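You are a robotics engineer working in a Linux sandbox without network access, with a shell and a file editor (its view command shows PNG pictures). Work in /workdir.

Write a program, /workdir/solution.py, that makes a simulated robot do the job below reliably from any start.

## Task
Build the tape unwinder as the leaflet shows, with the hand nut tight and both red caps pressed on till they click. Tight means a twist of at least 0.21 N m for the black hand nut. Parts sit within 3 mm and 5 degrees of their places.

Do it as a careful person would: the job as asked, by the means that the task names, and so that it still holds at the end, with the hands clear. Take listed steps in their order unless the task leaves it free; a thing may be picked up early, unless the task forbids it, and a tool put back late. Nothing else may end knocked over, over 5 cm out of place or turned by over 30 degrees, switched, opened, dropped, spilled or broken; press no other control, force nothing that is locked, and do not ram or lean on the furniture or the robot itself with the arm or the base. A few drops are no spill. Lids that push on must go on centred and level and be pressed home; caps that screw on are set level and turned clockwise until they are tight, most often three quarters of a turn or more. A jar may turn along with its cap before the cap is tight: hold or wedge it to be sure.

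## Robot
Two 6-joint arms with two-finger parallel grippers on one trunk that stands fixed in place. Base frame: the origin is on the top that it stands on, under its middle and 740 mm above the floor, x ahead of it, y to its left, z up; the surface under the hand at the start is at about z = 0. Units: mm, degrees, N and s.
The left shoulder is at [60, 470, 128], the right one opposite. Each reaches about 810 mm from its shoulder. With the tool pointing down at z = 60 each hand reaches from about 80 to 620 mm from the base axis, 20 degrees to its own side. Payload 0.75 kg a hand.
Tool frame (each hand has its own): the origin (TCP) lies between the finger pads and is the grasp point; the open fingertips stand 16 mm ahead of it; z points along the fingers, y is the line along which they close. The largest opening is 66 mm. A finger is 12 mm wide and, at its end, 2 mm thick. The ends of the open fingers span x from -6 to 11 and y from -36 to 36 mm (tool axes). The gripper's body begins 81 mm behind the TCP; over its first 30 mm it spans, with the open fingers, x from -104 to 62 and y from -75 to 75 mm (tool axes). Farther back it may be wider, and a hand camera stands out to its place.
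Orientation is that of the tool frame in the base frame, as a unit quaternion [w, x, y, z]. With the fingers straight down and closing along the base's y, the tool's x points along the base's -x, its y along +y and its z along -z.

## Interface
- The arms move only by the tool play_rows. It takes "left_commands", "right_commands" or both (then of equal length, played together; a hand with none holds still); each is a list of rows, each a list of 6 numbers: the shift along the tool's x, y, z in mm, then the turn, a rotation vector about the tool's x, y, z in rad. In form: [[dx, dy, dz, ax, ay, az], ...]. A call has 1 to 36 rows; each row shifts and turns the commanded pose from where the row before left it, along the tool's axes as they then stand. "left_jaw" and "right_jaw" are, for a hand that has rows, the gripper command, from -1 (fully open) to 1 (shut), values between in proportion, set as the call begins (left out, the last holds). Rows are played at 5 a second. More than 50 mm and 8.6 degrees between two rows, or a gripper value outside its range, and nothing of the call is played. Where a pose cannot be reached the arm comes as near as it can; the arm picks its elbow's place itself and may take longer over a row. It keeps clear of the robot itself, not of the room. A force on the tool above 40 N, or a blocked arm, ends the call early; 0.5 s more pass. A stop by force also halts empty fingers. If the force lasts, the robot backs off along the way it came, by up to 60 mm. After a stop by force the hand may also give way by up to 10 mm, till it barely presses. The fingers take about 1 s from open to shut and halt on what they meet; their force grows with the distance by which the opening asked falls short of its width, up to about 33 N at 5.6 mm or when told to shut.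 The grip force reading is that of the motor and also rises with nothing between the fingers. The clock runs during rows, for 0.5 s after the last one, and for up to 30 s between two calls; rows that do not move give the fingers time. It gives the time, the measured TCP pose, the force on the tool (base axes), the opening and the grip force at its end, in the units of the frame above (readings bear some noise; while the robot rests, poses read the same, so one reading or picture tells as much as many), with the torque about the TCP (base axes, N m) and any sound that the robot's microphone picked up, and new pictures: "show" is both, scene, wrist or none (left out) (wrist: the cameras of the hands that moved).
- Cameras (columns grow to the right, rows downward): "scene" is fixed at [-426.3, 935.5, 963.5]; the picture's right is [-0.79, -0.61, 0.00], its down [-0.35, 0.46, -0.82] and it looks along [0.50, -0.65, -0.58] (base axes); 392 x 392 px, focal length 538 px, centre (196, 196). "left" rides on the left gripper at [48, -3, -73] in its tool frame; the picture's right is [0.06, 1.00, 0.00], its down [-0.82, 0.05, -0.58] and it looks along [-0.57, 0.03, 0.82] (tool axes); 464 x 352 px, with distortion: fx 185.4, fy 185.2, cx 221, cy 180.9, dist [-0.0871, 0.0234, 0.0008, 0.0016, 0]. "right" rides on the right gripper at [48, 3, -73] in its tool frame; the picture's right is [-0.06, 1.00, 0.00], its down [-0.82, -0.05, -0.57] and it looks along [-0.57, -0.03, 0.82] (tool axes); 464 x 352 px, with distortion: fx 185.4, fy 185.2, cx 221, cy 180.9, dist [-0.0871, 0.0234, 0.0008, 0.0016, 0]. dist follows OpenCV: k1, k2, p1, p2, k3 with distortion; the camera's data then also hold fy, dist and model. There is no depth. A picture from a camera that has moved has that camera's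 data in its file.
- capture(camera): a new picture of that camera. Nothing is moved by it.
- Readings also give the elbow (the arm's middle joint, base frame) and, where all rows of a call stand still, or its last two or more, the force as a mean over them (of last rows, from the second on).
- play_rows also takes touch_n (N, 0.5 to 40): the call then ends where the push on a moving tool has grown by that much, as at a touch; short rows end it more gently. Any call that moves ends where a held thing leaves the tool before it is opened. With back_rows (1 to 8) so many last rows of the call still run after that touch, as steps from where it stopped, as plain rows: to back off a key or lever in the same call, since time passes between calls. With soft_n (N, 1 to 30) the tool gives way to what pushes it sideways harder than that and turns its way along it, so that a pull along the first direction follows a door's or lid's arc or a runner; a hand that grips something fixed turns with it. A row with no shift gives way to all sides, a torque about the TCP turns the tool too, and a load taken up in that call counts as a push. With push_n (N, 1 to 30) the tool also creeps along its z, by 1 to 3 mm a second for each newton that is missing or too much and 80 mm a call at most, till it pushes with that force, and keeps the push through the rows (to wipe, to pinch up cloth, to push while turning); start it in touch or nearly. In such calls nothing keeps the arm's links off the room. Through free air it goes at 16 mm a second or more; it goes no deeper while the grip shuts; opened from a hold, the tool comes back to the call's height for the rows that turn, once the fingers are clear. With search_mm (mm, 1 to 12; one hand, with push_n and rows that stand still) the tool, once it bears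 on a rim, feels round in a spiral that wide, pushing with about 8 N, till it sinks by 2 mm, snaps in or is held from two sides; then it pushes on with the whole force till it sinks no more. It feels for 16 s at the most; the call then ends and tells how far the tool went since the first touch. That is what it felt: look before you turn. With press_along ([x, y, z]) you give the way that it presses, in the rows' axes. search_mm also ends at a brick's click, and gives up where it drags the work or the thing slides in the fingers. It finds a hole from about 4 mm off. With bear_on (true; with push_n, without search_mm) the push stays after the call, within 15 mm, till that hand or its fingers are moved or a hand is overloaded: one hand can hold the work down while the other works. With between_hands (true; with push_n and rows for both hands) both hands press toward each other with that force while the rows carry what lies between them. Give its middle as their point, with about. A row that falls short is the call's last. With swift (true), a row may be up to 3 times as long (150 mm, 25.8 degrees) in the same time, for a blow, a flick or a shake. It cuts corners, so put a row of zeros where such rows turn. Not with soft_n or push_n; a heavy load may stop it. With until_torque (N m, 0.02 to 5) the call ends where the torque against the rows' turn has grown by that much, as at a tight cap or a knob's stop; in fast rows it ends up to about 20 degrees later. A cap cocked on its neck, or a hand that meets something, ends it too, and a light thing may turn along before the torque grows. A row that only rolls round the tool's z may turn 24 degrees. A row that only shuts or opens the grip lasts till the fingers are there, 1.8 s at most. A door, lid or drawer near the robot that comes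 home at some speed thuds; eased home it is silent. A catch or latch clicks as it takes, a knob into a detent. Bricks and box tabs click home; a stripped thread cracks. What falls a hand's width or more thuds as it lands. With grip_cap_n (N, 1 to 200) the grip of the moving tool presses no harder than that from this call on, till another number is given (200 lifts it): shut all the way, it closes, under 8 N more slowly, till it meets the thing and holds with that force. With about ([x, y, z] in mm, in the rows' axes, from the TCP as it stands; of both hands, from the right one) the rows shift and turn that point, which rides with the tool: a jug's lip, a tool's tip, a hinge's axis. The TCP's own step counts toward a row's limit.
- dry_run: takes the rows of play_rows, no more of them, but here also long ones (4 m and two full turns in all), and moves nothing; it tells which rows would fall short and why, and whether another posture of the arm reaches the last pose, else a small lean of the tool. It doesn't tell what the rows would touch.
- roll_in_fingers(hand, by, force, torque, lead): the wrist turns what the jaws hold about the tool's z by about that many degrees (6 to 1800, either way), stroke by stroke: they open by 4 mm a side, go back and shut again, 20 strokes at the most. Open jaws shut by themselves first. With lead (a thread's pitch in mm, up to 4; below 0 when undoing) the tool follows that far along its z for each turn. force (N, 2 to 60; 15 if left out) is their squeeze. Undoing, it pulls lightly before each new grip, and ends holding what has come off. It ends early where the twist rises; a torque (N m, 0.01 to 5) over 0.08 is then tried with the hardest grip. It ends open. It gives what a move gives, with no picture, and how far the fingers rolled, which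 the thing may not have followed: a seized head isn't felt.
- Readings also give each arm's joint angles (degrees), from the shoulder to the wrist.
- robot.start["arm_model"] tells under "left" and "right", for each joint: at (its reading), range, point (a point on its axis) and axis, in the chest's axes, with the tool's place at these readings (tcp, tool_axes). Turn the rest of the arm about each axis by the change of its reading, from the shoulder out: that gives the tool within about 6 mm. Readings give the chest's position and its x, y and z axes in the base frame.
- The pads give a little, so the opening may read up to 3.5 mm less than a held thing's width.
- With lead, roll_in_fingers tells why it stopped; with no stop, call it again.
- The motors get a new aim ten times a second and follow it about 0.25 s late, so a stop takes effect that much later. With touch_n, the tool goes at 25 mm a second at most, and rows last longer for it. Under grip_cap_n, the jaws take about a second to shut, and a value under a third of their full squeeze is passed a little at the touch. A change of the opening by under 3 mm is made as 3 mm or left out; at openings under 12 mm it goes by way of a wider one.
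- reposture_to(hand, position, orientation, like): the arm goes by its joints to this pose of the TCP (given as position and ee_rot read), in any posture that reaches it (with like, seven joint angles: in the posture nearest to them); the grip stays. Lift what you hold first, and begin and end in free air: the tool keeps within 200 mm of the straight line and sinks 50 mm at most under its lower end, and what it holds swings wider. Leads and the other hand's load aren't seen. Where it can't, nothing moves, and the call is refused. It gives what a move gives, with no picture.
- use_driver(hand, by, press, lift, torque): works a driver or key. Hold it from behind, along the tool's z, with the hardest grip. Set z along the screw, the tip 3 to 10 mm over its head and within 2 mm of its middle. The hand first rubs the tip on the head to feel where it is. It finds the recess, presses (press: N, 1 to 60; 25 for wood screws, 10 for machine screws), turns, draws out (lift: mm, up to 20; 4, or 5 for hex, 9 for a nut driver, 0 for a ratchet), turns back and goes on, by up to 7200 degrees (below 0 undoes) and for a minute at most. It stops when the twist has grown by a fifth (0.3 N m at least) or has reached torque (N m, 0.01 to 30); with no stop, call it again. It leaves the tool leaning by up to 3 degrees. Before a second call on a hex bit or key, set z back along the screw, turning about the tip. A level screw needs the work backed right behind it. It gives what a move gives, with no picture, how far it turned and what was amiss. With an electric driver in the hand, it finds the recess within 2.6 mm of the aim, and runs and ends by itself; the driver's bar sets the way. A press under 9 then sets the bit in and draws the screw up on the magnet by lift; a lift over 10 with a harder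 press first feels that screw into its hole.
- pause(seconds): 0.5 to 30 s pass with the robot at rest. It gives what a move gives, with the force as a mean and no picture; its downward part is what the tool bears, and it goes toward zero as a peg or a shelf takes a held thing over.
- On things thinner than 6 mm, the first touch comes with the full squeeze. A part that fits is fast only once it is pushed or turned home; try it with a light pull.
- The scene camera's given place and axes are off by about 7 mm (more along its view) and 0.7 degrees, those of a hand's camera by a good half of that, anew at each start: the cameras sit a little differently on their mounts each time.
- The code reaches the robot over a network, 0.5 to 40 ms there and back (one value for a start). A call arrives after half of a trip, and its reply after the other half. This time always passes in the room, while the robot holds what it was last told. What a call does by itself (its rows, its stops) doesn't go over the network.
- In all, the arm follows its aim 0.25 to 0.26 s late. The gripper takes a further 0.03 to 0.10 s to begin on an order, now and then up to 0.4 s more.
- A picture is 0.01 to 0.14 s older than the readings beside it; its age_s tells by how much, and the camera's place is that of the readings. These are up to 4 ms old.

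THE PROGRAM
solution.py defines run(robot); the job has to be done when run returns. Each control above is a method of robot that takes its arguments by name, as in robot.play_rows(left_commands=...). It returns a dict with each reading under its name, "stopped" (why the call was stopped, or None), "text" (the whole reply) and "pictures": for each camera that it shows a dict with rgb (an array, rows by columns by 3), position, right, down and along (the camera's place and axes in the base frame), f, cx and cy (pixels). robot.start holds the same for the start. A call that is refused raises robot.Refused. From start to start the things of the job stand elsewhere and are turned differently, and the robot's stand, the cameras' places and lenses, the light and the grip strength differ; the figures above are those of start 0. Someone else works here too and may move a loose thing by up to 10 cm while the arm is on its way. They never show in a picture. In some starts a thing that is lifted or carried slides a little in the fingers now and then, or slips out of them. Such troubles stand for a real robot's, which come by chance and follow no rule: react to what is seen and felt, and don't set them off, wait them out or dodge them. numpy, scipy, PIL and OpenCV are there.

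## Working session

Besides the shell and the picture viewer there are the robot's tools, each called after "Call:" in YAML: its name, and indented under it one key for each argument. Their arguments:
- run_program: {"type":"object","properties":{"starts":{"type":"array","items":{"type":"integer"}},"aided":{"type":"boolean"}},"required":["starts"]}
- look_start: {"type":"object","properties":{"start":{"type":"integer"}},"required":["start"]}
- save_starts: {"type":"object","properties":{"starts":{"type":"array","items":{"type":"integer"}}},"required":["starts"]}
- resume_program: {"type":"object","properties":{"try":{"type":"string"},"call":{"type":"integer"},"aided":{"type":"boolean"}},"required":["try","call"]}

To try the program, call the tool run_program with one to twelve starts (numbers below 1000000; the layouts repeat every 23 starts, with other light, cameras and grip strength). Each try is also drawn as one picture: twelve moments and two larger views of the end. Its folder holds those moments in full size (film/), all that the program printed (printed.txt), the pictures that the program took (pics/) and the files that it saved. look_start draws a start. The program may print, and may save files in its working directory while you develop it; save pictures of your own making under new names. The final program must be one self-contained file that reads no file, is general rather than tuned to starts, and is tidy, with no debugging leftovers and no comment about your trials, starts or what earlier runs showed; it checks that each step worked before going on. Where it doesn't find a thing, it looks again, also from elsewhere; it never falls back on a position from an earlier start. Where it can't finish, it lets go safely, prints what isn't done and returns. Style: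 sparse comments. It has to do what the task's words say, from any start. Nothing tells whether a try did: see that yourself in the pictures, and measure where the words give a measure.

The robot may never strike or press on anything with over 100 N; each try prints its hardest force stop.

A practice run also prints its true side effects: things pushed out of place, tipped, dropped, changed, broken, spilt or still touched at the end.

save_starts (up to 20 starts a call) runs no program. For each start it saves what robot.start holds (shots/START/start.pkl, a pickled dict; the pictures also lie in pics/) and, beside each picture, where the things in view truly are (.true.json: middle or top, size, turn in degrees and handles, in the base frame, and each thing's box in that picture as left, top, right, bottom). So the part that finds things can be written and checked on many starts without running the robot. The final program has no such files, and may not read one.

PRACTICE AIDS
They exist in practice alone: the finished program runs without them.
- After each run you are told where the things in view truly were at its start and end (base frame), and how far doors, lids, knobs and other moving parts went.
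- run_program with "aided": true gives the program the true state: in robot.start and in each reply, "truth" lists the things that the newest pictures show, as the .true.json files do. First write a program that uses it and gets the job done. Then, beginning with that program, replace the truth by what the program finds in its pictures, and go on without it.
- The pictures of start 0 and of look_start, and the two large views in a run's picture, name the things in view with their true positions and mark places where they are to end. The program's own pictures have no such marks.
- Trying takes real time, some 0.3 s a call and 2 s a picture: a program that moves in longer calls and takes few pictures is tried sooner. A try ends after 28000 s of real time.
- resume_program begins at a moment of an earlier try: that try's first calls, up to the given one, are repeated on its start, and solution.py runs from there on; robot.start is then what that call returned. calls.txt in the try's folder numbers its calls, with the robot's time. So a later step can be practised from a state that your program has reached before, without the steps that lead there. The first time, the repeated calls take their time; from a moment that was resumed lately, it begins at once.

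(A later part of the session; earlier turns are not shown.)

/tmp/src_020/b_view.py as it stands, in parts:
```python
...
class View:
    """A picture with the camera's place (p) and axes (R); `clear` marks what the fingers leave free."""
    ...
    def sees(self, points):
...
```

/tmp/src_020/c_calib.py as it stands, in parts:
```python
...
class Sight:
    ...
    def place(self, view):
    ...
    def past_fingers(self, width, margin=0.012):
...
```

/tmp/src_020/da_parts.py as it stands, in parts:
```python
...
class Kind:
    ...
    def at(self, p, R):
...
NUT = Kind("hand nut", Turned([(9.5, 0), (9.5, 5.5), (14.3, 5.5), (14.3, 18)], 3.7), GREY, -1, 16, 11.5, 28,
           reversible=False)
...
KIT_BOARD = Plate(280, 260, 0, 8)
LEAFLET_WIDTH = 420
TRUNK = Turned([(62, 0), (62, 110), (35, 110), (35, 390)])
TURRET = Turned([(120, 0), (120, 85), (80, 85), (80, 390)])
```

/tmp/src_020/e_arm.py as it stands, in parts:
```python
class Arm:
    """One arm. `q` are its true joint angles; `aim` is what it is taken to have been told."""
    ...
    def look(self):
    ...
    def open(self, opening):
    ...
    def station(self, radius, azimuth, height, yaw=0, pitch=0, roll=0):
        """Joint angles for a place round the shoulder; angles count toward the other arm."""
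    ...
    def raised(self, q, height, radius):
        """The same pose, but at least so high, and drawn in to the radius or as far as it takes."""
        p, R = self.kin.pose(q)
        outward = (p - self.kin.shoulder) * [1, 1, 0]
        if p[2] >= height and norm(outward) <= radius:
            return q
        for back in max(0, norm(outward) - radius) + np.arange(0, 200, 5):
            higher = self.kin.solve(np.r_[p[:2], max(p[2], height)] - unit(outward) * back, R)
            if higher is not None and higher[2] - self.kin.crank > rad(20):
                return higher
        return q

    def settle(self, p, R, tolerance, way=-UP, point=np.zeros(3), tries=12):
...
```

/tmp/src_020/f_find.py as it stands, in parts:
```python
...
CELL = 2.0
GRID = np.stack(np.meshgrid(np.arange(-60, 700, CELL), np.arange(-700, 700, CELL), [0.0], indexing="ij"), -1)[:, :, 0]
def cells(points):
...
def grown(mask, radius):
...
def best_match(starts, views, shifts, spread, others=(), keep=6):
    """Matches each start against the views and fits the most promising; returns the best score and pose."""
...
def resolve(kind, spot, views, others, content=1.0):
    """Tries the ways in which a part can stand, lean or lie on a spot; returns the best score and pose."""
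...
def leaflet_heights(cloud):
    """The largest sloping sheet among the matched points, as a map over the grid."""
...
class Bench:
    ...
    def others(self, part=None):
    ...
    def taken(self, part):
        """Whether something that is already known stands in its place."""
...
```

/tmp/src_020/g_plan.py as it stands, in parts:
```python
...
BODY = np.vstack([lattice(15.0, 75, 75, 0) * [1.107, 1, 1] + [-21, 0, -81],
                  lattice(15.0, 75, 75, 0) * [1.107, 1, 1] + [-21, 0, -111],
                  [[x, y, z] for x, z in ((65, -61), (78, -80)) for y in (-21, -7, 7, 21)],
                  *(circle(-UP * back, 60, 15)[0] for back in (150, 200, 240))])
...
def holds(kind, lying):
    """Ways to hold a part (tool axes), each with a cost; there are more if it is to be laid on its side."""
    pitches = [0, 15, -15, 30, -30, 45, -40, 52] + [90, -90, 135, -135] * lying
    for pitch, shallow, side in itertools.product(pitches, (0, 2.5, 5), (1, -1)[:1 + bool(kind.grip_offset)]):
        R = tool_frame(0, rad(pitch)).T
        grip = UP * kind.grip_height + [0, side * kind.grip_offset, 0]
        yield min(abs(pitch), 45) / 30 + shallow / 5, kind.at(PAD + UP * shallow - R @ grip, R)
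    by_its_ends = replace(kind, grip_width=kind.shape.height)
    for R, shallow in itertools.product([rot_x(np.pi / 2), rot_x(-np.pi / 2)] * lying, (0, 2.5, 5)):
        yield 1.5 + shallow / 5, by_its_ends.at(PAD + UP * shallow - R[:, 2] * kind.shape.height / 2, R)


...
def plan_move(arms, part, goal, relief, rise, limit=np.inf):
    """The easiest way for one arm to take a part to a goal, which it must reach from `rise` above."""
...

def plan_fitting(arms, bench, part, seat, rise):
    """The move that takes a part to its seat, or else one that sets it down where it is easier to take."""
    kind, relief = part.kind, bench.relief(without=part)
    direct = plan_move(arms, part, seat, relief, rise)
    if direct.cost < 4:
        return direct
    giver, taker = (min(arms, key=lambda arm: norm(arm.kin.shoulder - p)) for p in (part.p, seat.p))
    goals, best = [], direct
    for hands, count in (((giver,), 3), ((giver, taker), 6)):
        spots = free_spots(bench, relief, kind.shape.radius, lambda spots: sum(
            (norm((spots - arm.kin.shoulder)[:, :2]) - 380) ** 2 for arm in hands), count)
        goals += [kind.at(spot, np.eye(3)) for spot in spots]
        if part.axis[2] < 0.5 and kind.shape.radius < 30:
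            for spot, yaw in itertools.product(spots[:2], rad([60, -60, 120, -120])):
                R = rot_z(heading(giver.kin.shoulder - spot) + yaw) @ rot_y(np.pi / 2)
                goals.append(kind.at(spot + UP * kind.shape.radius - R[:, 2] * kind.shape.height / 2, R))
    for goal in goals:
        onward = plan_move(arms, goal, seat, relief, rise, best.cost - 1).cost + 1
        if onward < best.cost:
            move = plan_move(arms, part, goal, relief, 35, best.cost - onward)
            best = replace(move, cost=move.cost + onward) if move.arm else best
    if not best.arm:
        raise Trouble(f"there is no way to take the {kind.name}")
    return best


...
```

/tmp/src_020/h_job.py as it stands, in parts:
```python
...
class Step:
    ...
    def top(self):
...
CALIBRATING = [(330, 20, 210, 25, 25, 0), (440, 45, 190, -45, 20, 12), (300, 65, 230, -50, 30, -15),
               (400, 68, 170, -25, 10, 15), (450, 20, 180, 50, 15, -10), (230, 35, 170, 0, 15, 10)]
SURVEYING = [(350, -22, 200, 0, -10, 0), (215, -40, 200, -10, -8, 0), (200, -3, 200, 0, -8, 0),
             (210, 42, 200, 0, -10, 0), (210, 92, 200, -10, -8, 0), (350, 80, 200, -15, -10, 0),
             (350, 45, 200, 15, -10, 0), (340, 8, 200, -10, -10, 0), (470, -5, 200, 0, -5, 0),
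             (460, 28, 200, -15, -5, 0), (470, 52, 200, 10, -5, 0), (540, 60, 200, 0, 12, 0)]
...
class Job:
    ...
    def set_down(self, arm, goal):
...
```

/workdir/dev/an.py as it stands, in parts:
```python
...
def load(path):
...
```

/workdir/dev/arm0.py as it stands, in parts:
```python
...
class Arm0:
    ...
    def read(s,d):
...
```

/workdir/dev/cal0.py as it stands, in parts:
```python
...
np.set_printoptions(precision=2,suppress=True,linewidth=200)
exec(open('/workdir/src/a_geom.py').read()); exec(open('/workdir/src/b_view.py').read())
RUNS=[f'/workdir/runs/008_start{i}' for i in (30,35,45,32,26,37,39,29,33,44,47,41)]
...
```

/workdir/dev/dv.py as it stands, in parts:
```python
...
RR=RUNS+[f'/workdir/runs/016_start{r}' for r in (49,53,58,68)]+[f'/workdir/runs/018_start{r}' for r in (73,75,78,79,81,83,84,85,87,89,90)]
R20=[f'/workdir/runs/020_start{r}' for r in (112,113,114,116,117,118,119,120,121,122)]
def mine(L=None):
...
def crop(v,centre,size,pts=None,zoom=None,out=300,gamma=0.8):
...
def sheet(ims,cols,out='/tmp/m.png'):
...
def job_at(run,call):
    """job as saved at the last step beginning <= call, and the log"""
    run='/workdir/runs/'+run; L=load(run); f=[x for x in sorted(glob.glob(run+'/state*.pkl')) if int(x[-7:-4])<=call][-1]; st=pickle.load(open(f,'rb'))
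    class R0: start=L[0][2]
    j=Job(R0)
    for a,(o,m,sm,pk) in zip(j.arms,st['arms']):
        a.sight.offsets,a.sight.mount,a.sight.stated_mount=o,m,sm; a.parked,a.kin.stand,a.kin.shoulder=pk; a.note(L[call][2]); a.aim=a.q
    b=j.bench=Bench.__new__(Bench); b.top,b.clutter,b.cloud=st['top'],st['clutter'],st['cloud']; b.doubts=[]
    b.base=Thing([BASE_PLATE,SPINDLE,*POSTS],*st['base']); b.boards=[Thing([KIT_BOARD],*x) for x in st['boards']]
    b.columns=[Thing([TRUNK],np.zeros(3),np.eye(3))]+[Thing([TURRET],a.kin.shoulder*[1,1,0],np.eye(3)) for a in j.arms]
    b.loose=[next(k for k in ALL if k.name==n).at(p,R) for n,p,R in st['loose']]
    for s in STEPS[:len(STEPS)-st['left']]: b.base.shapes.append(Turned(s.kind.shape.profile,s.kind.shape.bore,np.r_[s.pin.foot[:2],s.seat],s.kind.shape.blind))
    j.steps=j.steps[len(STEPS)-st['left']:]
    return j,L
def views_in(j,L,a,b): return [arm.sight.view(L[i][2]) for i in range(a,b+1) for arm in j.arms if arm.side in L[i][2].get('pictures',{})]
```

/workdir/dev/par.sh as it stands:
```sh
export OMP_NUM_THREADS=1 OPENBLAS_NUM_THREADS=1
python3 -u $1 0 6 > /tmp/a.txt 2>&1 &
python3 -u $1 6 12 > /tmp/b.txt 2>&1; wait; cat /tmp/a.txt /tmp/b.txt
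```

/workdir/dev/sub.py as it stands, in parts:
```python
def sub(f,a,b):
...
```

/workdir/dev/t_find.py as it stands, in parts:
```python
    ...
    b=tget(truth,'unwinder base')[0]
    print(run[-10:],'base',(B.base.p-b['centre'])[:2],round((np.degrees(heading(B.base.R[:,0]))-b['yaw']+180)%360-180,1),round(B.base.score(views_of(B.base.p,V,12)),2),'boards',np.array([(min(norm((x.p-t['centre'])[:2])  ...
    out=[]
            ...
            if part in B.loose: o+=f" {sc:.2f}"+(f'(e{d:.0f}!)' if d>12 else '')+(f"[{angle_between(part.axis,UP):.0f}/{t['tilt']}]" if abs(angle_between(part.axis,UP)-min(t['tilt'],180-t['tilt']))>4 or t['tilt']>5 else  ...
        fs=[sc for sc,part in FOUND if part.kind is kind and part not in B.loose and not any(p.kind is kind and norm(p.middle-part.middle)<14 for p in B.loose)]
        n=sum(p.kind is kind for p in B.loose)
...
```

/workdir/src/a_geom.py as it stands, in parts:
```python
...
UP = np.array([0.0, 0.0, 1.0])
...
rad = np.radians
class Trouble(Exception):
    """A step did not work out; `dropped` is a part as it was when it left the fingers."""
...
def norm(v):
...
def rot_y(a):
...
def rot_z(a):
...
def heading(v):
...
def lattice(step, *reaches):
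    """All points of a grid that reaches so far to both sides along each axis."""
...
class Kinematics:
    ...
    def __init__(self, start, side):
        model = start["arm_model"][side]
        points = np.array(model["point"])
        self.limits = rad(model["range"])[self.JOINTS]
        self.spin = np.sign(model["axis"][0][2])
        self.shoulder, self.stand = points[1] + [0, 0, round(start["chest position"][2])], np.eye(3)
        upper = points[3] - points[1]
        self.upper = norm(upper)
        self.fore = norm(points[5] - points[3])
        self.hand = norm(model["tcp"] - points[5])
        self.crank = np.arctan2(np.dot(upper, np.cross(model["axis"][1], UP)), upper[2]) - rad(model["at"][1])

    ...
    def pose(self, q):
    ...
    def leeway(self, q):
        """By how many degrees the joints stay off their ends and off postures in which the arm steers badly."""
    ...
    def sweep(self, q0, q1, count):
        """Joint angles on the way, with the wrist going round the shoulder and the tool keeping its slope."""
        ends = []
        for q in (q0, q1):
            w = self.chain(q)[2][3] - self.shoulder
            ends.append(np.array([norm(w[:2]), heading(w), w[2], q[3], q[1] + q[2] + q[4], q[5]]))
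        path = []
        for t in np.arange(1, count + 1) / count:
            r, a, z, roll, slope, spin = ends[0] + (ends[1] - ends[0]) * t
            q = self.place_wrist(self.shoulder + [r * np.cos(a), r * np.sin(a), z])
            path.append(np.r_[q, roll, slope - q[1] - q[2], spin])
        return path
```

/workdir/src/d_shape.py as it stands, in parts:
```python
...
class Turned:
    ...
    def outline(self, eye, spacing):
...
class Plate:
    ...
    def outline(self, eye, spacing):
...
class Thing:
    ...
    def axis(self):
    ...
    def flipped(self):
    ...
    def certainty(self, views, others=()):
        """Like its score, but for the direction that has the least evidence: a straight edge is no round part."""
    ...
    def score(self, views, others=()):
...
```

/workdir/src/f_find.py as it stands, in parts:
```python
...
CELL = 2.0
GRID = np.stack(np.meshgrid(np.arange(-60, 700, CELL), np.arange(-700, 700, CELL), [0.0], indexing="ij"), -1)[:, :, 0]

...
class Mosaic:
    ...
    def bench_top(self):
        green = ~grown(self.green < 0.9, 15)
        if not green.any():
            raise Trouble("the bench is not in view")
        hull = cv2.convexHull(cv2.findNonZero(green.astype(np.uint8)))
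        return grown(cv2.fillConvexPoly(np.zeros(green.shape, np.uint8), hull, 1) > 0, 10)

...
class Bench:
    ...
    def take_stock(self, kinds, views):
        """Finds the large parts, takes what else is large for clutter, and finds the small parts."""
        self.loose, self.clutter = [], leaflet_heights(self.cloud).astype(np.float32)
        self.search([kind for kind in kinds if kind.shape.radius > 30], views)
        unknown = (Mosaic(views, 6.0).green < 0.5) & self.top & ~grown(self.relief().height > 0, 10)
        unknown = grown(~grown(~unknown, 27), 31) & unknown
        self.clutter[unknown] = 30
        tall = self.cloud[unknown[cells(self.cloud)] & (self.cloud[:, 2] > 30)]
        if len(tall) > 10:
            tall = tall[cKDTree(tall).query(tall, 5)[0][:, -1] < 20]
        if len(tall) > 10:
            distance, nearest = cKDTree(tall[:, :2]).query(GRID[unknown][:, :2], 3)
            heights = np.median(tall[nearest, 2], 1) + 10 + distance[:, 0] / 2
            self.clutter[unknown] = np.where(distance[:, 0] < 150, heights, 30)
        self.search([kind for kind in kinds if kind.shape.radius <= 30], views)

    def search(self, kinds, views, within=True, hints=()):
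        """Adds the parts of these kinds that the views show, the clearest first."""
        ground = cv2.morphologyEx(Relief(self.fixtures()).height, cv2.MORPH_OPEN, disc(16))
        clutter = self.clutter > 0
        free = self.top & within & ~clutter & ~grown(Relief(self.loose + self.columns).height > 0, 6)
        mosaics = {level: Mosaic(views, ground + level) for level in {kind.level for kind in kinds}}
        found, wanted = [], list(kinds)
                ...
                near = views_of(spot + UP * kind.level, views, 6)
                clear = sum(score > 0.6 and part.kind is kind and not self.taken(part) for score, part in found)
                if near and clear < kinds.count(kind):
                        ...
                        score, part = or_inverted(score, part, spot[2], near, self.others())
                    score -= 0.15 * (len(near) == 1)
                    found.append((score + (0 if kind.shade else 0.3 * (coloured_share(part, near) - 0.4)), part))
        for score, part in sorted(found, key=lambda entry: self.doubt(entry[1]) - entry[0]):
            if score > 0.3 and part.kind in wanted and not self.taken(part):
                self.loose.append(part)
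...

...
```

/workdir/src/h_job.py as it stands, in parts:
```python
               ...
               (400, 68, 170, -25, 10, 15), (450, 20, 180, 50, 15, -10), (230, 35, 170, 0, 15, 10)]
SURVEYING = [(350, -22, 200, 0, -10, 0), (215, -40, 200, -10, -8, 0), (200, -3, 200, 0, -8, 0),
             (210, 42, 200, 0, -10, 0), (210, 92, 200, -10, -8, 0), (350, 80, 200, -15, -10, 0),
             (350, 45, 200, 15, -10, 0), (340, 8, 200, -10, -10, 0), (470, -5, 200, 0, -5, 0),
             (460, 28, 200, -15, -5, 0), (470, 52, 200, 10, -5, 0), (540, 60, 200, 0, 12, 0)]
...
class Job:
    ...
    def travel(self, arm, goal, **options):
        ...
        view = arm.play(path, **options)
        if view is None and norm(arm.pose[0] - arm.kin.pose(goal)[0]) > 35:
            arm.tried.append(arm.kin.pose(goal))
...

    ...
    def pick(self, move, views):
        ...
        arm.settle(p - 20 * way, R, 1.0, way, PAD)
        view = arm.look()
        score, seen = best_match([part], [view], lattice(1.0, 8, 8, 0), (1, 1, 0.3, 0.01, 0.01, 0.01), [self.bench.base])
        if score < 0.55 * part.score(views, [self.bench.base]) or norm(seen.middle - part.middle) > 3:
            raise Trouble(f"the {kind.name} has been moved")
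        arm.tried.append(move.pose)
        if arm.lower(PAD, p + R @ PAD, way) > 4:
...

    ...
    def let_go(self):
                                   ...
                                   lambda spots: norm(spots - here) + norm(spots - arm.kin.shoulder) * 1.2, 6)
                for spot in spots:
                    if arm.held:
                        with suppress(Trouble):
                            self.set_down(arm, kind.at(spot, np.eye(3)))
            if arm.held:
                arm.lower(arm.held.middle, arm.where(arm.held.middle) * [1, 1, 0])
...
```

```bash
cd /workdir; sed -n 92,107p runs/020_start117/log.txt | cut -c1-240; python3 dev/calls.py 020_start117 256 268 | cut -c1-220; grep -n "way to take\|INJECT\|HEARD\|STOPPED" runs/020_start12[012]/log.txt | cut -c1-200 | head -40
```

```text
 241    settle 3 miss [-0.56  0.22 -0.49] 0.3
 245    lower gap -2.1: 12(-0.8,0.3)f4 4(-0.7,0.9)f4 -2(-1.3,0.1)f2
 247    hold [ 1.18 -0.17 19.92] [ 0.01  0.   -1.  ] moved [-0.25 -0.12  0.07] 0.3 score 0.50>0.54 [([316.0, -189.0, 36.0], 2)]
 247   width 28.1
 248      INJECTED DROP at [315.4, -134.6, 121.8] width 0.0
 248      TROUBLE in travel the hand nut slipped out of the fingers
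 251    base True [ 0.06 -0.08] 0.01 score 0.61 n 768
 251   inspect None [([280.0, -122.0, 16.0], 145)]
 255    search 0.26 0.18 *0.36 0.29 0.27 0.28 0.32 0.17 0.23 0.30 0.33 0.24 0.17 [ 287.26 -124.64   22.71] tilt 79.1 [([280.0, -122.0, 16.0], 145)]
 258    search 0.37 *0.38 0.23 0.30 0.24 0.27 0.30 0.34 0.25 0.15 0.28 0.26 0.22 0.33 0.26 [ 282.47 -121.68   16.99] tilt 147.3 [([280.0, -122.0, 16.0], 145)]
 258   pick right cost 10.7 hold pitch 135 tool tilt 12 hold [10.13  0.    2.87] goal [ 432.95 -434.55   14.3 ]
 260    settle 1 miss [-0.   -0.78  0.67] 0.5
 261    TROUBLE in pick the hand nut has been moved
 264    base True [0.03 0.02] -0.06 score 0.60 n 766
 264   inspect None [([280.0, -122.0, 16.0], 145)]
 268    search 0.37 0.35 0.20 0.30 0.29 0.17 0.31 0.22 0.08 0.20 *0.33 0.30 0.28 0.17 0.33 0.26 0.30 [ 213.63 -168.61   14.73] tilt 78.7 [([280.0, -122.0, 16.0], 145)]
256 r 3 {'right_jaw': -1.0} [ 249.8 -121.2   90.8] z [-0.06, -0.0, -1.0] x [-0.98, 0.17, 0.06] F [2.8 4.3 1.7] M [-0.18, 0.0, 0.0] w 66.0 q [ 60.  13. 100.   3.  69.  69.] 
257 r 11 {'right_jaw': -1.0} [ 252.7 -176.2   72.4] z [0.09, 0.21, -0.97] x [-0.57, -0.79, -0.22] F [ 4.9  7.5 -0.9] M [-0.21, 0.12, 0.01] w 66.0 q [ 55.  -1. 124.   4.  45.  -2.] 
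258 r 11 {'right_jaw': -1.0} [ 303.6 -165.7   94.1] z [-0.05, 0.02, -1.0] x [0.5, -0.86, -0.04] F [-5.4 -6.4 -1.3] M [0.18, -0.11, -0.06] w 66.0 q [ 50.  11. 102.   3.  68. -72.] 
259 r 12 {'right_jaw': -0.36363636363636354} [ 283.3 -119.4   61.6] z [-0.05, -0.21, -0.98] x [0.08, -0.98, 0.2] F [0.7 1.2 3.3] M [-0.14, 0.23, -0.03] w 45.1 q [ 59.  25.  88.  -4.  78. -34.] 
260 r 10 {} [ 280.  -122.4   45.6] z [-0.05, -0.22, -0.98] x [0.07, -0.97, 0.21] F [0.7 0.4 3.5] M [-0.14, 0.17, -0.02] w 45.1 q [ 60.  26.  90.  -4.  76. -33.] 
261 r 1 {} [ 279.9 -122.6   45.3] z [-0.05, -0.22, -0.98] x [0.07, -0.97, 0.21] F [1.3 1.3 2.9] M [-0.14, 0.16, 0.01] w 45.1 q [ 60.  26.  90.  -4.  76. -33.] 
262 r 20 {} [ 316.3 -465.4  252.8] z [-0.05, 0.05, -1.0] x [-1.0, -0.01, 0.05] F [ 5.8 -0.   1.5] M [-0.12, -0.26, 0.02] w 45.1 q [ -1. -18. 104.   3.  97.  -2.] 
263 l 19 {'left_jaw': -1.0} [201.7  51.1 167.7] z [0.22, -0.02, -0.97] x [-0.95, 0.23, -0.22] F [-2.4  9.  -2. ] M [0.24, 0.0, 0.02] w 65.8 q [ 77.  14.  85. -12.  78.  66.] 
264 l 17 {'left_jaw': -1.0} [280.3  80.1 167.9] z [-0.05, -0.14, -0.99] x [0.53, 0.83, -0.14] F [-4.3  6.6 -2. ] M [0.25, 0.07, -0.02] w 65.8 q [ 58.  14.  83.   7.  77. -66.] 
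265 l 19 {} [329.3 471.3 254.5] z [0.0, 0.03, -1.0] x [-1.0, 0.04, -0.0] F [ 6.2 -0.5  2. ] M [-0.04, -0.27, -0.03] w 65.8 q [  1. -17. 103.  -2.  94.  -1.] 
266 r 19 {'right_jaw': -1.0} [ 304.1 -163.1   85.2] z [-0.05, -0.01, -1.0] x [0.51, -0.86, -0.02] F [-5.8 -6.2 -0.7] M [0.1, -0.22, 0.02] w 66.0 q [ 50.  13. 101.   2.  68. -71.] 
267 r 11 {'right_jaw': -1.0} [ 254.  -173.6   66.8] z [0.09, 0.21, -0.97] x [-0.55, -0.8, -0.23] F [ 5.3  7.4 -1.4] M [-0.27, 0.04, 0.09] w 66.0 q [ 56.   0. 124.   3.  43.  -2.] 
268 r 16 {'right_jaw': -1.0} [ 231.8 -123.7  101.8] z [-0.05, 0.0, -1.0] x [-0.99, 0.16, 0.05] F [-3.8 -7.8 -1.7] M [0.22, -0.12, -0.01] w 66.0 q [ 62.  10. 102.   3.  70.  70.] 
runs/020_start120/log.txt:45: 145      INJECTED DROP at [343.8, 5.2, 135.4] width 0.0
runs/020_start120/log.txt:103: 278      INJECTED DROP at [312.0, -21.8, 136.2] width 0.0
runs/020_start120/log.txt:158: 495      STOPPED stopped in row 6 (left hand): the force on the tool passed its limit at 40 N (the readings are from after the stop); the commanded pose is now the measu
runs/020_start120/log.txt:178: 570      STOPPED stopped in row 14 (left hand): the force on the tool passed its limit at 48 N (the readings are from after the stop); the commanded pose is now the meas
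runs/020_start120/log.txt:179: 571      STOPPED stopped in row 5 (left hand): the force on the tool passed its limit at 59 N (the readings are from after the stop); the commanded pose is now the measu
runs/020_start120/log.txt:180: 572      STOPPED stopped in row 4 (left hand): the force on the tool passed its limit at 46 N (the readings are from after the stop); the commanded pose is now the measu
runs/020_start120/log.txt:193: 613     STOPPED stopped in row 6 (left hand): the arm was blocked; the commanded pose is now the measured one
runs/020_start120/log.txt:197: 618      STOPPED stopped in row 17 (left hand): the arm was blocked (hand on something outside); the commanded pose is now the measured one
runs/020_start120/log.txt:199: 621      STOPPED stopped in row 5 (left hand): the force on the tool passed its limit at 50 N (the readings are from after the stop); the commanded pose is now the measu
runs/020_start120/log.txt:204: 631     STOPPED stopped in row 5 (left hand): the force on the tool passed its limit at 44 N (the readings are from after the stop); the commanded pose is now the measur
runs/020_start120/log.txt:209: 641      STOPPED stopped in row 8 (left hand): the force on the tool passed its limit at 55 N (the readings are from after the stop); the commanded pose is now the measu
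runs/020_start120/log.txt:211: 642      STOPPED stopped in row 20 (left hand): the force on the tool passed its limit at 48 N (the readings are from after the stop); the commanded pose is now the meas
runs/020_start120/log.txt:212: 643      STOPPED stopped in row 7 (left hand): the force on the tool passed its limit at 41 N (the readings are from after the stop); the commanded pose is now the measu
runs/020_start120/log.txt:214: 647      STOPPED stopped in row 5 (left hand): the force on the tool passed its limit at 50 N (the readings are from after the stop); the commanded pose is now the measu
runs/020_start120/log.txt:240: 753      STOPPED stopped in row 13 (left hand): the arm was blocked (hand on something outside); the commanded pose is now the measured one
runs/020_start120/log.txt:242: 756      STOPPED stopped in row 9 (left hand): the force on the tool passed its limit at 56 N (the readings are from after the stop); the commanded pose is now the measu
runs/020_start120/log.txt:243: 758      STOPPED stopped in row 2 (left hand): the force on the tool passed its limit at 49 N (the readings are from after the stop); the commanded pose is now the measu
runs/020_start120/log.txt:245: 759      STOPPED stopped in row 4 (left hand): the force on the tool passed its limit at 40 N (the readings are from after the stop); the commanded pose is now the measu
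runs/020_start120/log.txt:246: 760      STOPPED stopped in row 4 (left hand): the force on the tool passed its limit at 45 N (the readings are from after the stop); the commanded pose is now the measu
runs/020_start120/log.txt:247: 761      STOPPED stopped in row 6 (left hand): the arm was blocked (hand on something outside); the commanded pose is now the measured one
runs/020_start120/log.txt:250: 762     STOPPED stopped in row 4 (left hand): the force on the tool passed its limit at 50 N (the readings are from after the stop); the commanded pose is now the measur
runs/020_start120/log.txt:254: 767      STOPPED stopped in row 16 (left hand): the force on the tool passed its limit at 40 N (the readings are from after the stop); the commanded pose is now the meas
runs/020_start120/log.txt:255: 768      STOPPED stopped in row 11 (left hand): the arm was blocked (hand on something outside); the commanded pose is now the measured one
runs/020_start120/log.txt:256: 769      STOPPED stopped in row 11 (left hand): the force on the tool passed its limit at 45 N (the readings are from after the stop); the commanded pose is now the meas
runs/020_start120/log.txt:259: 773      STOPPED stopped in row 22 (left hand): the force on the tool passed its limit at 48 N (the readings are from after the stop); the commanded pose is now the meas
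runs/020_start120/log.txt:260: 774      STOPPED stopped in row 10 (left hand): the force on the tool passed its limit at 41 N (the readings are from after the stop); the commanded pose is now the meas
runs/020_start120/log.txt:261: 775      STOPPED stopped in row 16 (left hand): the force on the tool passed its limit at 49 N (the readings are from after the stop); the commanded pose is now the meas
runs/020_start120/log.txt:263: 776      STOPPED stopped in row 18 (left hand): the arm was blocked (hand on something outside); the commanded pose is now the measured one
runs/020_start120/log.txt:264: 777      STOPPED stopped in row 7 (left hand): the force on the tool passed its limit at 52 N (the readings are from after the stop); the commanded pose is now the measu
runs/020_start120/log.txt:265: 778      STOPPED stopped in row 4 (left hand): the force on the tool passed its limit at 60 N (the readings are from after the stop); the commanded pose is now the measu
runs/020_start120/log.txt:267: 778   TROUBLE in fit hand nut: there is no way to take the hand nut
runs/020_start120/log.txt:268: 779   STOPPED stopped in row 3 (left hand): the force on the tool passed its limit at 47 N (the readings are from after the stop); the commanded pose is now the measured
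runs/020_start121/log.txt:94: 243      INJECTED DROP at [299.4, 69.2, 146.0] width 0.0
runs/020_start121/log.txt:169: 469   TROUBLE in fit hand nut: there is no way to take the hand nut
runs/020_start122/log.txt:41: 128      INJECTED DROP at [353.5, 358.0, 153.2] width 0.0
runs/020_start122/log.txt:83: 221      INJECTED DROP at [282.6, 83.1, 148.8] width 0.0
runs/020_start122/log.txt:111: 279      INJECTED DROP at [281.1, 78.4, 167.3] width 0.0
runs/020_start122/log.txt:130: 301   HEARD thud
runs/020_start122/log.txt:221: 509     STOPPED stopped in row 3 (right hand): it sank and bears again, or is held from two sides; the commanded pose is now the measured one
runs/020_start122/log.txt:232: 525     STOPPED stopped in row 3 (right hand): it sank and bears again, or is held from two sides; the commanded pose is now the measured one
```

```bash
cd /workdir; cat > /tmp/n1.py <<'E'
import sys; sys.argv=['','0']
exec(open('/workdir/dev/dv.py').read())
j,L=job_at('020_start117',261); b=j.bench
b.loose=[p for p in b.loose if p.kind is not NUT]
V=views_in(j,L,256,258); W=views_in(j,L,261,261)
s,p=resolve(NUT,np.array([282,-122,0.]),V,b.others())
print(s,p.middle,p.axis)
sc,seen=best_match([p],W,lattice(1.0,8,8,0),(1,1,.3,.01,.01,.01),[b.base]); print(sc,seen.middle,p.score(W))
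ims=[crop(v,p.middle,30,gamma=0.5) for v in V+W]+[crop(v,p.middle,30,p.outline(v)[0],gamma=0.5) for v in V+W]
sheet(ims,4)
E
python3 /tmp/n1.py
```

```text
0.38439157451074135 [ 282.47 -121.68   16.99] [-0.05  0.54 -0.84]
0.1989602234235601 [ 283.4  -124.62   17.04] 0.19600502529928404
```

View /tmp/m.png

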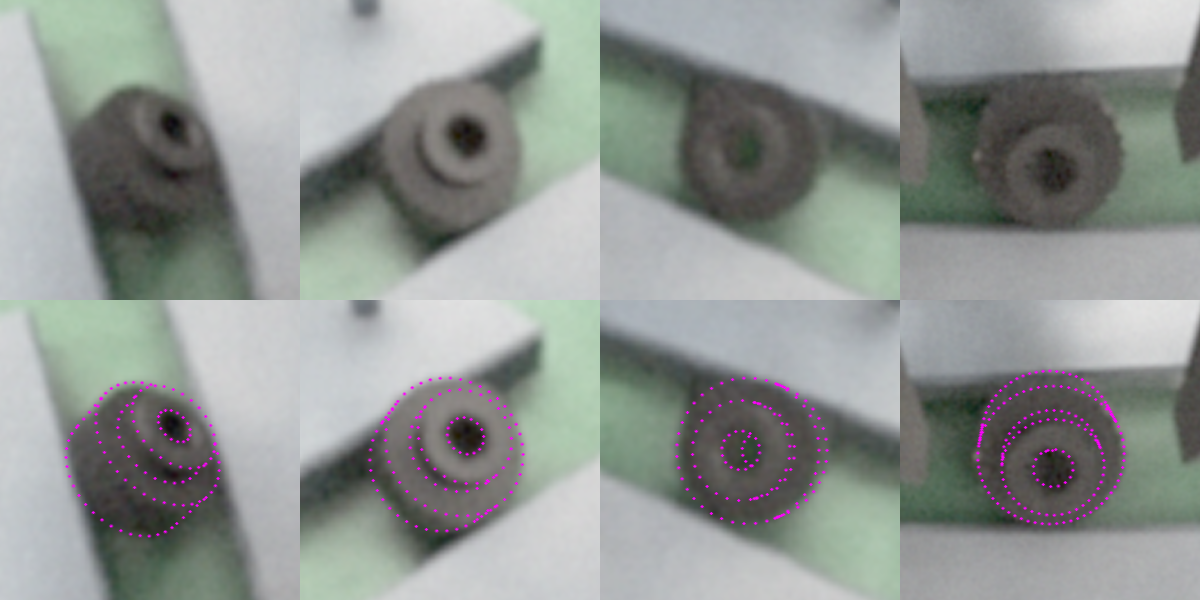

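```bash
cd /workdir; cat > /tmp/p.py <<'E'
exec(open('/workdir/dev/sub.py').read())
# own bench only
sub('f_find.py','np.arange(-700, 700, CELL)','np.arange(-780, 780, CELL)')
sub('f_find.py','''        green = ~grown(self.green < 0.9, 15)
        if not green.any():
            raise Trouble("the bench is not in view")
        hull = cv2.convexHull(cv2.findNonZero(green.astype(np.uint8)))
''','''        """The green surface that the robot stands on, without any other beyond a gap."""
        green = ~grown(self.green < 0.9, 15)
        patches = cv2.connectedComponents(green.astype(np.uint8))[1]
        own = np.isin(patches, patches[green & (np.abs(GRID[..., 1]) < FOOTING)])
        if not own.any():
            raise Trouble("the bench is not in view")
        hull = cv2.convexHull(cv2.findNonZero(own.astype(np.uint8)))
''')
sub('da_parts.py','LEAFLET_WIDTH = 420\n','LEAFLET_WIDTH = 420\nFOOTING = 550  # how far to each side the robot stands on its bench\n')
sub('f_find.py','''        self.loose, self.clutter = [], leaflet_heights(self.cloud).astype(np.float32)
''','''        beside = ~grown(self.top.any(0)[None], 90)
        self.loose, self.clutter = [], np.maximum(leaflet_heights(self.cloud), 400 * beside).astype(np.float32)
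''')
# certainty
sub('f_find.py','''                clear = sum(score > 0.6 and''','''                clear = sum(score > 0.5 and''')
sub('f_find.py','''                    score -= 0.15 * (len(near) == 1)
''','''                    score = min(score, part.certainty(near, self.others()))
''')
sub('f_find.py','if score > 0.3 and part.kind in wanted','if score > 0.23 and part.kind in wanted')
# pick check
sub('h_job.py','''        view = arm.look()
        score, seen = best_match([part], [view], lattice(1.0, 8, 8, 0), (1, 1, 0.3, 0.01, 0.01, 0.01), [self.bench.base])
        if score < 0.55 * part.score(views, [self.bench.base]) or norm(seen.middle - part.middle) > 3:
            raise Trouble(f"the {kind.name} has been moved")
''','''        close, others = [arm.look()], [self.bench.base]
        score, seen = best_match([part], close, lattice(1.0, 8, 8, 0), (1, 1, 0.3, 0.01, 0.01, 0.01), others)
        if score < part.score(close, others) + 0.03 and norm(seen.middle - part.middle) > 2:
            seen = part
        if score < 0.5 * part.score(views, others) or norm(seen.middle - part.middle) > 3:
            raise Trouble(f"the {kind.name} has been moved")
''')
# held up
sub('h_job.py','if view is None and norm(arm.pose[0]','if norm(arm.pose[0]')
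# wrist limit
sub('a_geom.py','''            path.append(np.r_[q, roll, slope - q[1] - q[2], spin])
''','''            path.append(np.r_[q, roll, min(slope - q[1] - q[2], max(q0[4], q1[4], self.wrist_bend)), spin])
''')
sub('a_geom.py','''        self.spin = np.sign(model["axis"][0][2])
''','''        self.wrist_bend = self.limits[4, 1] - rad(6)
        self.spin = np.sign(model["axis"][0][2])
''')
sub('e_arm.py','''            if higher is not None and higher[2] - self.kin.crank > rad(20):
                return higher
''','''            if higher is not None and higher[2] - self.kin.crank > rad(20):
                higher[4] = min(higher[4], self.kin.wrist_bend)
                return higher
''')
sub('e_arm.py','"""The same pose, but at least so high, and drawn in to the radius or as far as it takes."""','"""Much the same pose, but at least so high, and drawn in to the radius or as far as it takes."""')
# inverted parts
sub('g_plan.py','[90, -90, 135, -135] * lying','[90, -90, 135, -135, 180] * lying')
sub('g_plan.py','there are more if it is to be laid on its side','there are more if it is not to end upright')
sub('g_plan.py','''def plan_fitting(''','''def lying_poses(kind, spot, arm):
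    axes = [rot_z(heading(arm.kin.shoulder - spot) + yaw) @ rot_y(np.pi / 2) for yaw in rad([60, -60, 120, -120])]
    return [kind.at(spot + UP * kind.shape.radius - R[:, 2] * kind.shape.height / 2, R) for R in axes]


def plan_fitting(''')
sub('g_plan.py','''            for spot, yaw in itertools.product(spots[:2], rad([60, -60, 120, -120])):
                R = rot_z(heading(giver.kin.shoulder - spot) + yaw) @ rot_y(np.pi / 2)
                goals.append(kind.at(spot + UP * kind.shape.radius - R[:, 2] * kind.shape.height / 2, R))
''','''            goals += [goal for spot in spots[:2] for goal in lying_poses(kind, spot, giver)]
''')
sub('g_plan.py','''    if not best.arm:
        raise''','''    if not best.arm and part.axis[2] < -0.5:
        for goal in goals[:3]:
            move = plan_move(arms, part, goal.flipped(), relief, 35, best.cost)
            best = move if move.arm else best
    if not best.arm:
        raise''')
sub('h_job.py','''                for spot in spots:
                    if arm.held:
                        with suppress(Trouble):
                            self.set_down(arm, kind.at(spot, np.eye(3)))
''','''                upright = [kind.at(spot, np.eye(3)) for spot in spots]
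                lying = [goal for spot in spots[:3] for goal in lying_poses(kind, spot, arm)]
                for goal in upright + lying + [goal.flipped() for goal in upright]:
                    if arm.held:
                        with suppress(Trouble):
                            self.set_down(arm, goal)
''')
sub('h_job.py','(350, -22, 200, 0, -10, 0), (215, -40, 200, -10, -8, 0), (200, -3, 200, 0, -8, 0)','(350, -10, 200, -15, -10, 0), (215, -18, 200, -35, -8, 0), (200, 8, 200, 0, -8, 0)')
sub('h_job.py','(340, 8, 200, -10, -10, 0)','(340, 15, 200, -10, -10, 0)')
E
python3 /tmp/p.py
cat > /tmp/st.py <<'E'
import sys; sys.argv=['','0']
exec(open('/workdir/dev/dv.py').read())
class R0: start=pickle.load(open(R20[0]+'/log.pkl','rb'))[2]
arms=[Arm(R0,s) for s in ('left','right')]
print(np.degrees(arms[0].kin.limits).T)
OLD=[(350, -22, 200, 0, -10, 0), (215, -40, 200, -10, -8, 0), (200, -3, 200, 0, -8, 0)]+SURVEYING[3:]
ims=[]
for S in (OLD,SURVEYING):
  for var in [(0, 0, 0, 0, 0, 0), (-20, -8, 0, 25, 0, 0), (-10, 5, 10, -25, 0, 0)]:
    n=np.zeros(GRID.shape[:2]); out=[]
    for a in arms:
        for st in np.array(S,float)+var:
            q=a.station(*st); v=View(np.zeros((352,464,3),np.uint8),a.sight.lens); v.q=q; a.sight.place(v); v.clear=v.clear*a.sight.past_fingers(66)
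            n+=v.sees(GRID+10*UP)&(norm(GRID-v.p)<420)&((GRID-v.p)@v.R[:,2]>0)
            p,R=v.tool; 
            if a is arms[0]: out.append((round(a.kin.leeway(q)),round((p+BODY@R.T)[:,1].max())))
    print(out)
    im=cv2.applyColorMap(np.uint8(np.minimum(n,5)*51),cv2.COLORMAP_VIRIDIS)[...,::-1].copy()
    for y in (-708,-558,568,718): im[:,cells(np.array([0,y,0.]))[1]]=255
    ims.append(np.ascontiguousarray(im[::-1,::-1]))
sheet([ims[i] for i in (0,3,1,4,2,5)],2)
print([round(arms[0].kin.leeway(arms[0].station(*np.add(s,v)))) for v in [(0, 0, 0, 0, 0, 0), (-20, -8, 0, 25, 0, 0), (-10, 5, 10, -25, 0, 0)] for s in CALIBRATING])
E
python3 /tmp/st.py
```

```text
[[-175. -104.    2. -175. -105. -175.]
 [ 175.   70.  178.  175.  126.  175.]]
[(31, 716), (34, 747), (33, 562), (32, 417), (34, 329), (31, 200), (31, 301), (31, 461), (16, 596), (18, 339), (16, 183), (14, 112)]
[(33, 720), (33, 742), (33, 589), (32, 443), (33, 350), (32, 221), (34, 337), (32, 518), (20, 656), (21, 412), (20, 231), (17, 168)]
[(30, 707), (33, 725), (31, 579), (30, 411), (32, 351), (32, 218), (30, 297), (32, 461), (17, 586), (19, 313), (17, 177), (14, 101)]
[(31, 650), (35, 676), (33, 523), (32, 417), (34, 329), (31, 200), (31, 301), (31, 461), (16, 596), (18, 339), (16, 183), (14, 112)]
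[(32, 663), (33, 686), (33, 559), (32, 443), (33, 350), (32, 221), (34, 337), (32, 518), (20, 656), (21, 412), (20, 231), (17, 168)]
[(32, 639), (34, 651), (31, 525), (30, 411), (32, 351), (32, 218), (30, 297), (32, 461), (17, 586), (19, 313), (17, 177), (14, 101)]
[45, 28, 49, 33, 25, 45, 45, 35, 47, 39, 24, 41, 46, 23, 46, 30, 30, 49]
```

View /tmp/m.png

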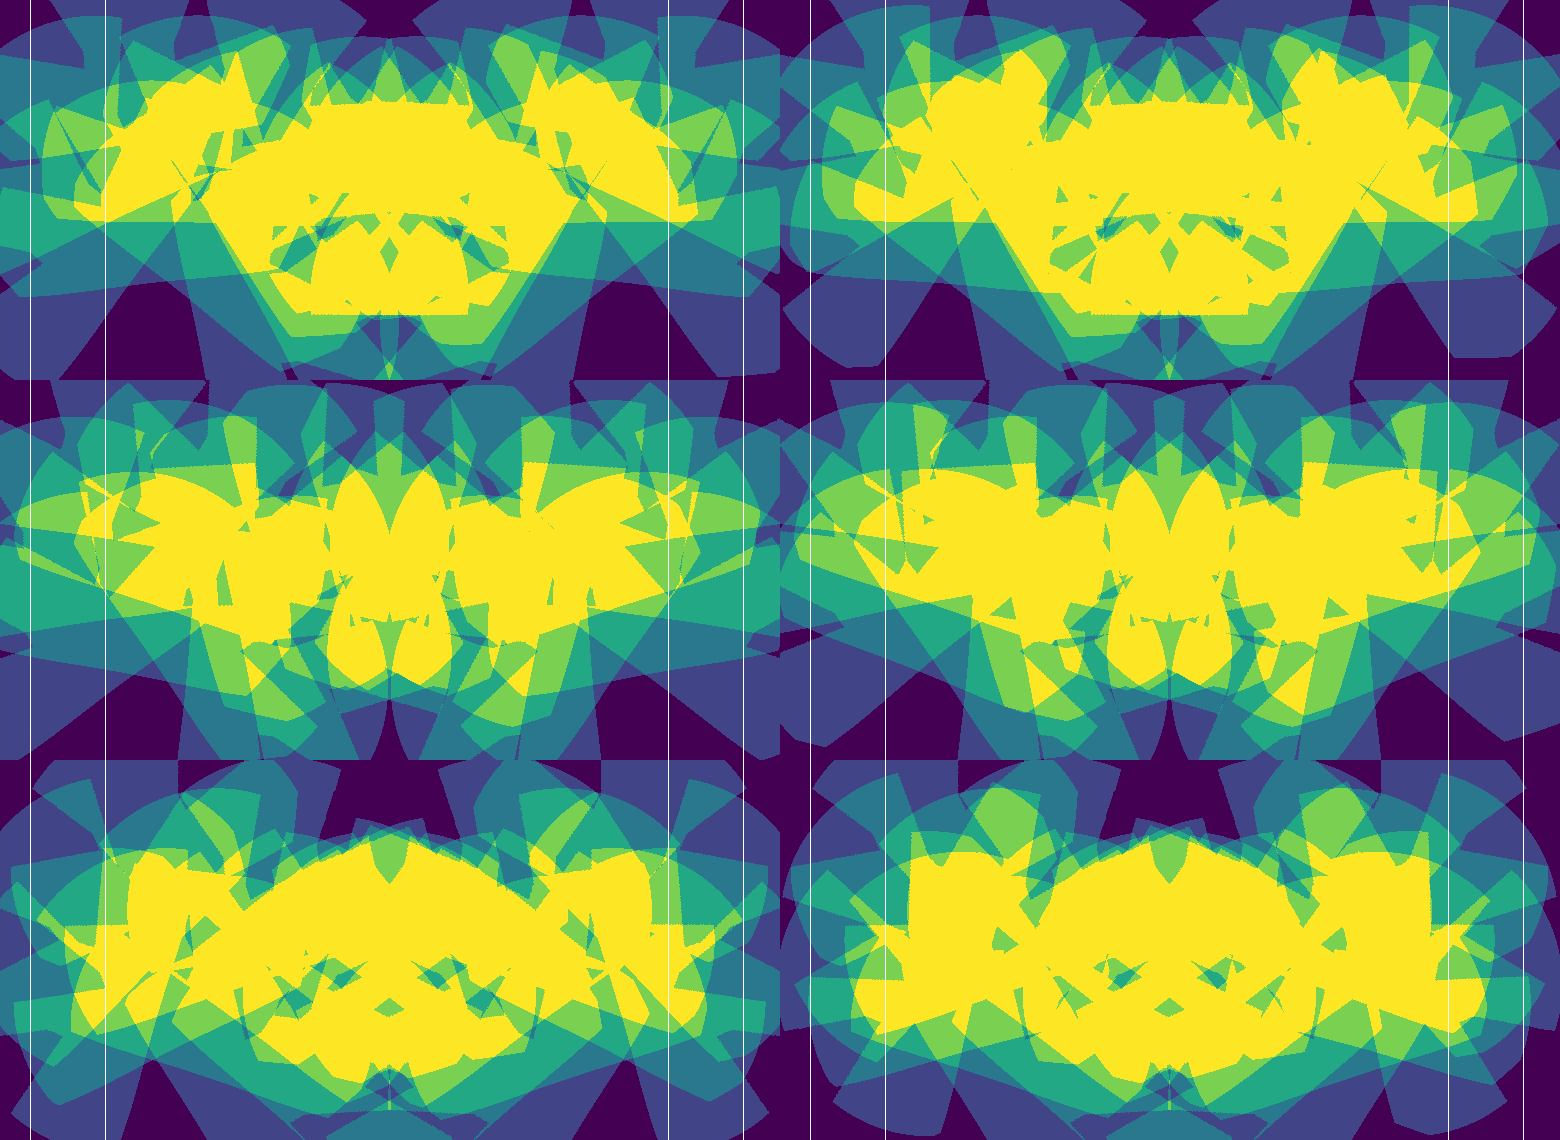

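```bash
cd /workdir; cat > /tmp/p.py <<'E'
exec(open('/workdir/dev/sub.py').read())
sub('h_job.py','(350, -10, 200, -15, -10, 0), (215, -18, 200, -35, -8, 0)','(350, -7, 200, -18, -10, 0), (215, -12, 200, -40, -8, 0)')
sub('/workdir/dev/dv.py',"b.doubts=[]\n","b.doubts=[]\n    if b.top.shape[1]==700: b.top=np.pad(b.top,((0,0),(40,40))); b.clutter=np.pad(b.clutter,((0,0),(40,40)))\n")
sub('/workdir/dev/t_find.py',"mine()","mine(RR+R20)")
sub('/workdir/dev/t_find.py',"'t',round(t1-t0)","'y',GRID[0,B.top.any(0),1][[0,-1]],'t',round(t1-t0)")
sub('/workdir/dev/t_find.py',"if part.kind is kind and part not in B.loose and not any","if part.kind is kind and part not in B.loose and not B.taken(part) and not any")
E
python3 /tmp/p.py; cat dev/t_plan.py; nohup bash dev/par.sh dev/t_find.py > /dev/null 2>&1 &
sleep 570; cat /tmp/a.txt /tmp/b.txt | wc -l
```

```text
exec(open('/workdir/dev/dv.py').read())
import json
STEPS_=[(CORK,SPINDLE,16),(BLUE,SPINDLE,28),(ROLL,SPINDLE,32),(BLACK,SPINDLE,57),(SPACER,SPINDLE,82),(NUT,SPINDLE,94),(ROLLER,POSTS[0],16),(ROLLER,POSTS[1],16),(CAP,POSTS[0],48.5),(CAP,POSTS[1],48.5)]
for run in mine():
    class R0: start=load(run)[0][2]
    arms=[Arm(R0,s) for s in ('left','right')]
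    B=Bench.__new__(Bench); B.top,B.clutter,B.cloud,b,bo,lo=pickle.load(open(run+'/bench.pkl','rb'))
    B.base=Thing([BASE_PLATE,SPINDLE,*POSTS],*b); B.boards=[Thing([KIT_BOARD],*x) for x in bo]; B.loose=[next(k for k in ALL if k.name==n).at(p,R) for n,p,R in lo]
    B.columns=[Thing([TRUNK],np.zeros(3),np.eye(3))]+[Thing([TURRET],a.kin.shoulder*[1,1,0],np.eye(3)) for a in arms]
    out=[]; t0=time.time()
    for kind,pin,z in STEPS_:
        part=next(p for p in B.loose if p.kind is kind); seat=kind.at(B.base.p+B.base.R@np.r_[pin.foot[:2],z],np.eye(3)); o=kind.name.split()[kind.name[:3] in ('red','han','gui')]
        arm=min(arms,key=lambda a:norm(a.kin.shoulder-part.p)); rl=B.relief()
        if any(viewing_pose(arm,part.middle,s,p,rl) is None for s,p in ((-65,0),(65,0),(0,15))): o+=' NOVIEW'
        for k in range(3):
            try: m=plan_fitting(arms,B,part,seat,pin.height+16+10-z)
            except Trouble as e: o+=' FAIL'; break
            o+=f" {m.arm.side[0]}{m.cost:.1f}"+(f"/p{angle_between(m.hold.axis,-UP):.0f}" if m.hold.axis[2]>-.99 else '')+(f"/t{angle_between(m.pose[1][:,2],-UP):.0f}" if m.pose[1][2,2]>-.99 else '')
            B.loose.remove(part)
            if m.goal is seat: break
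            part=m.goal; B.loose.append(part); o+=f'>{tuple(map(int,part.p))}'
        B.base.shapes.append(Turned(kind.shape.profile,kind.shape.bore,np.r_[pin.foot[:2],z],kind.shape.blind)); out.append(o)
    print(run[-7:],f'{time.time()-t0:.0f}s',' | '.join(out))
44
```

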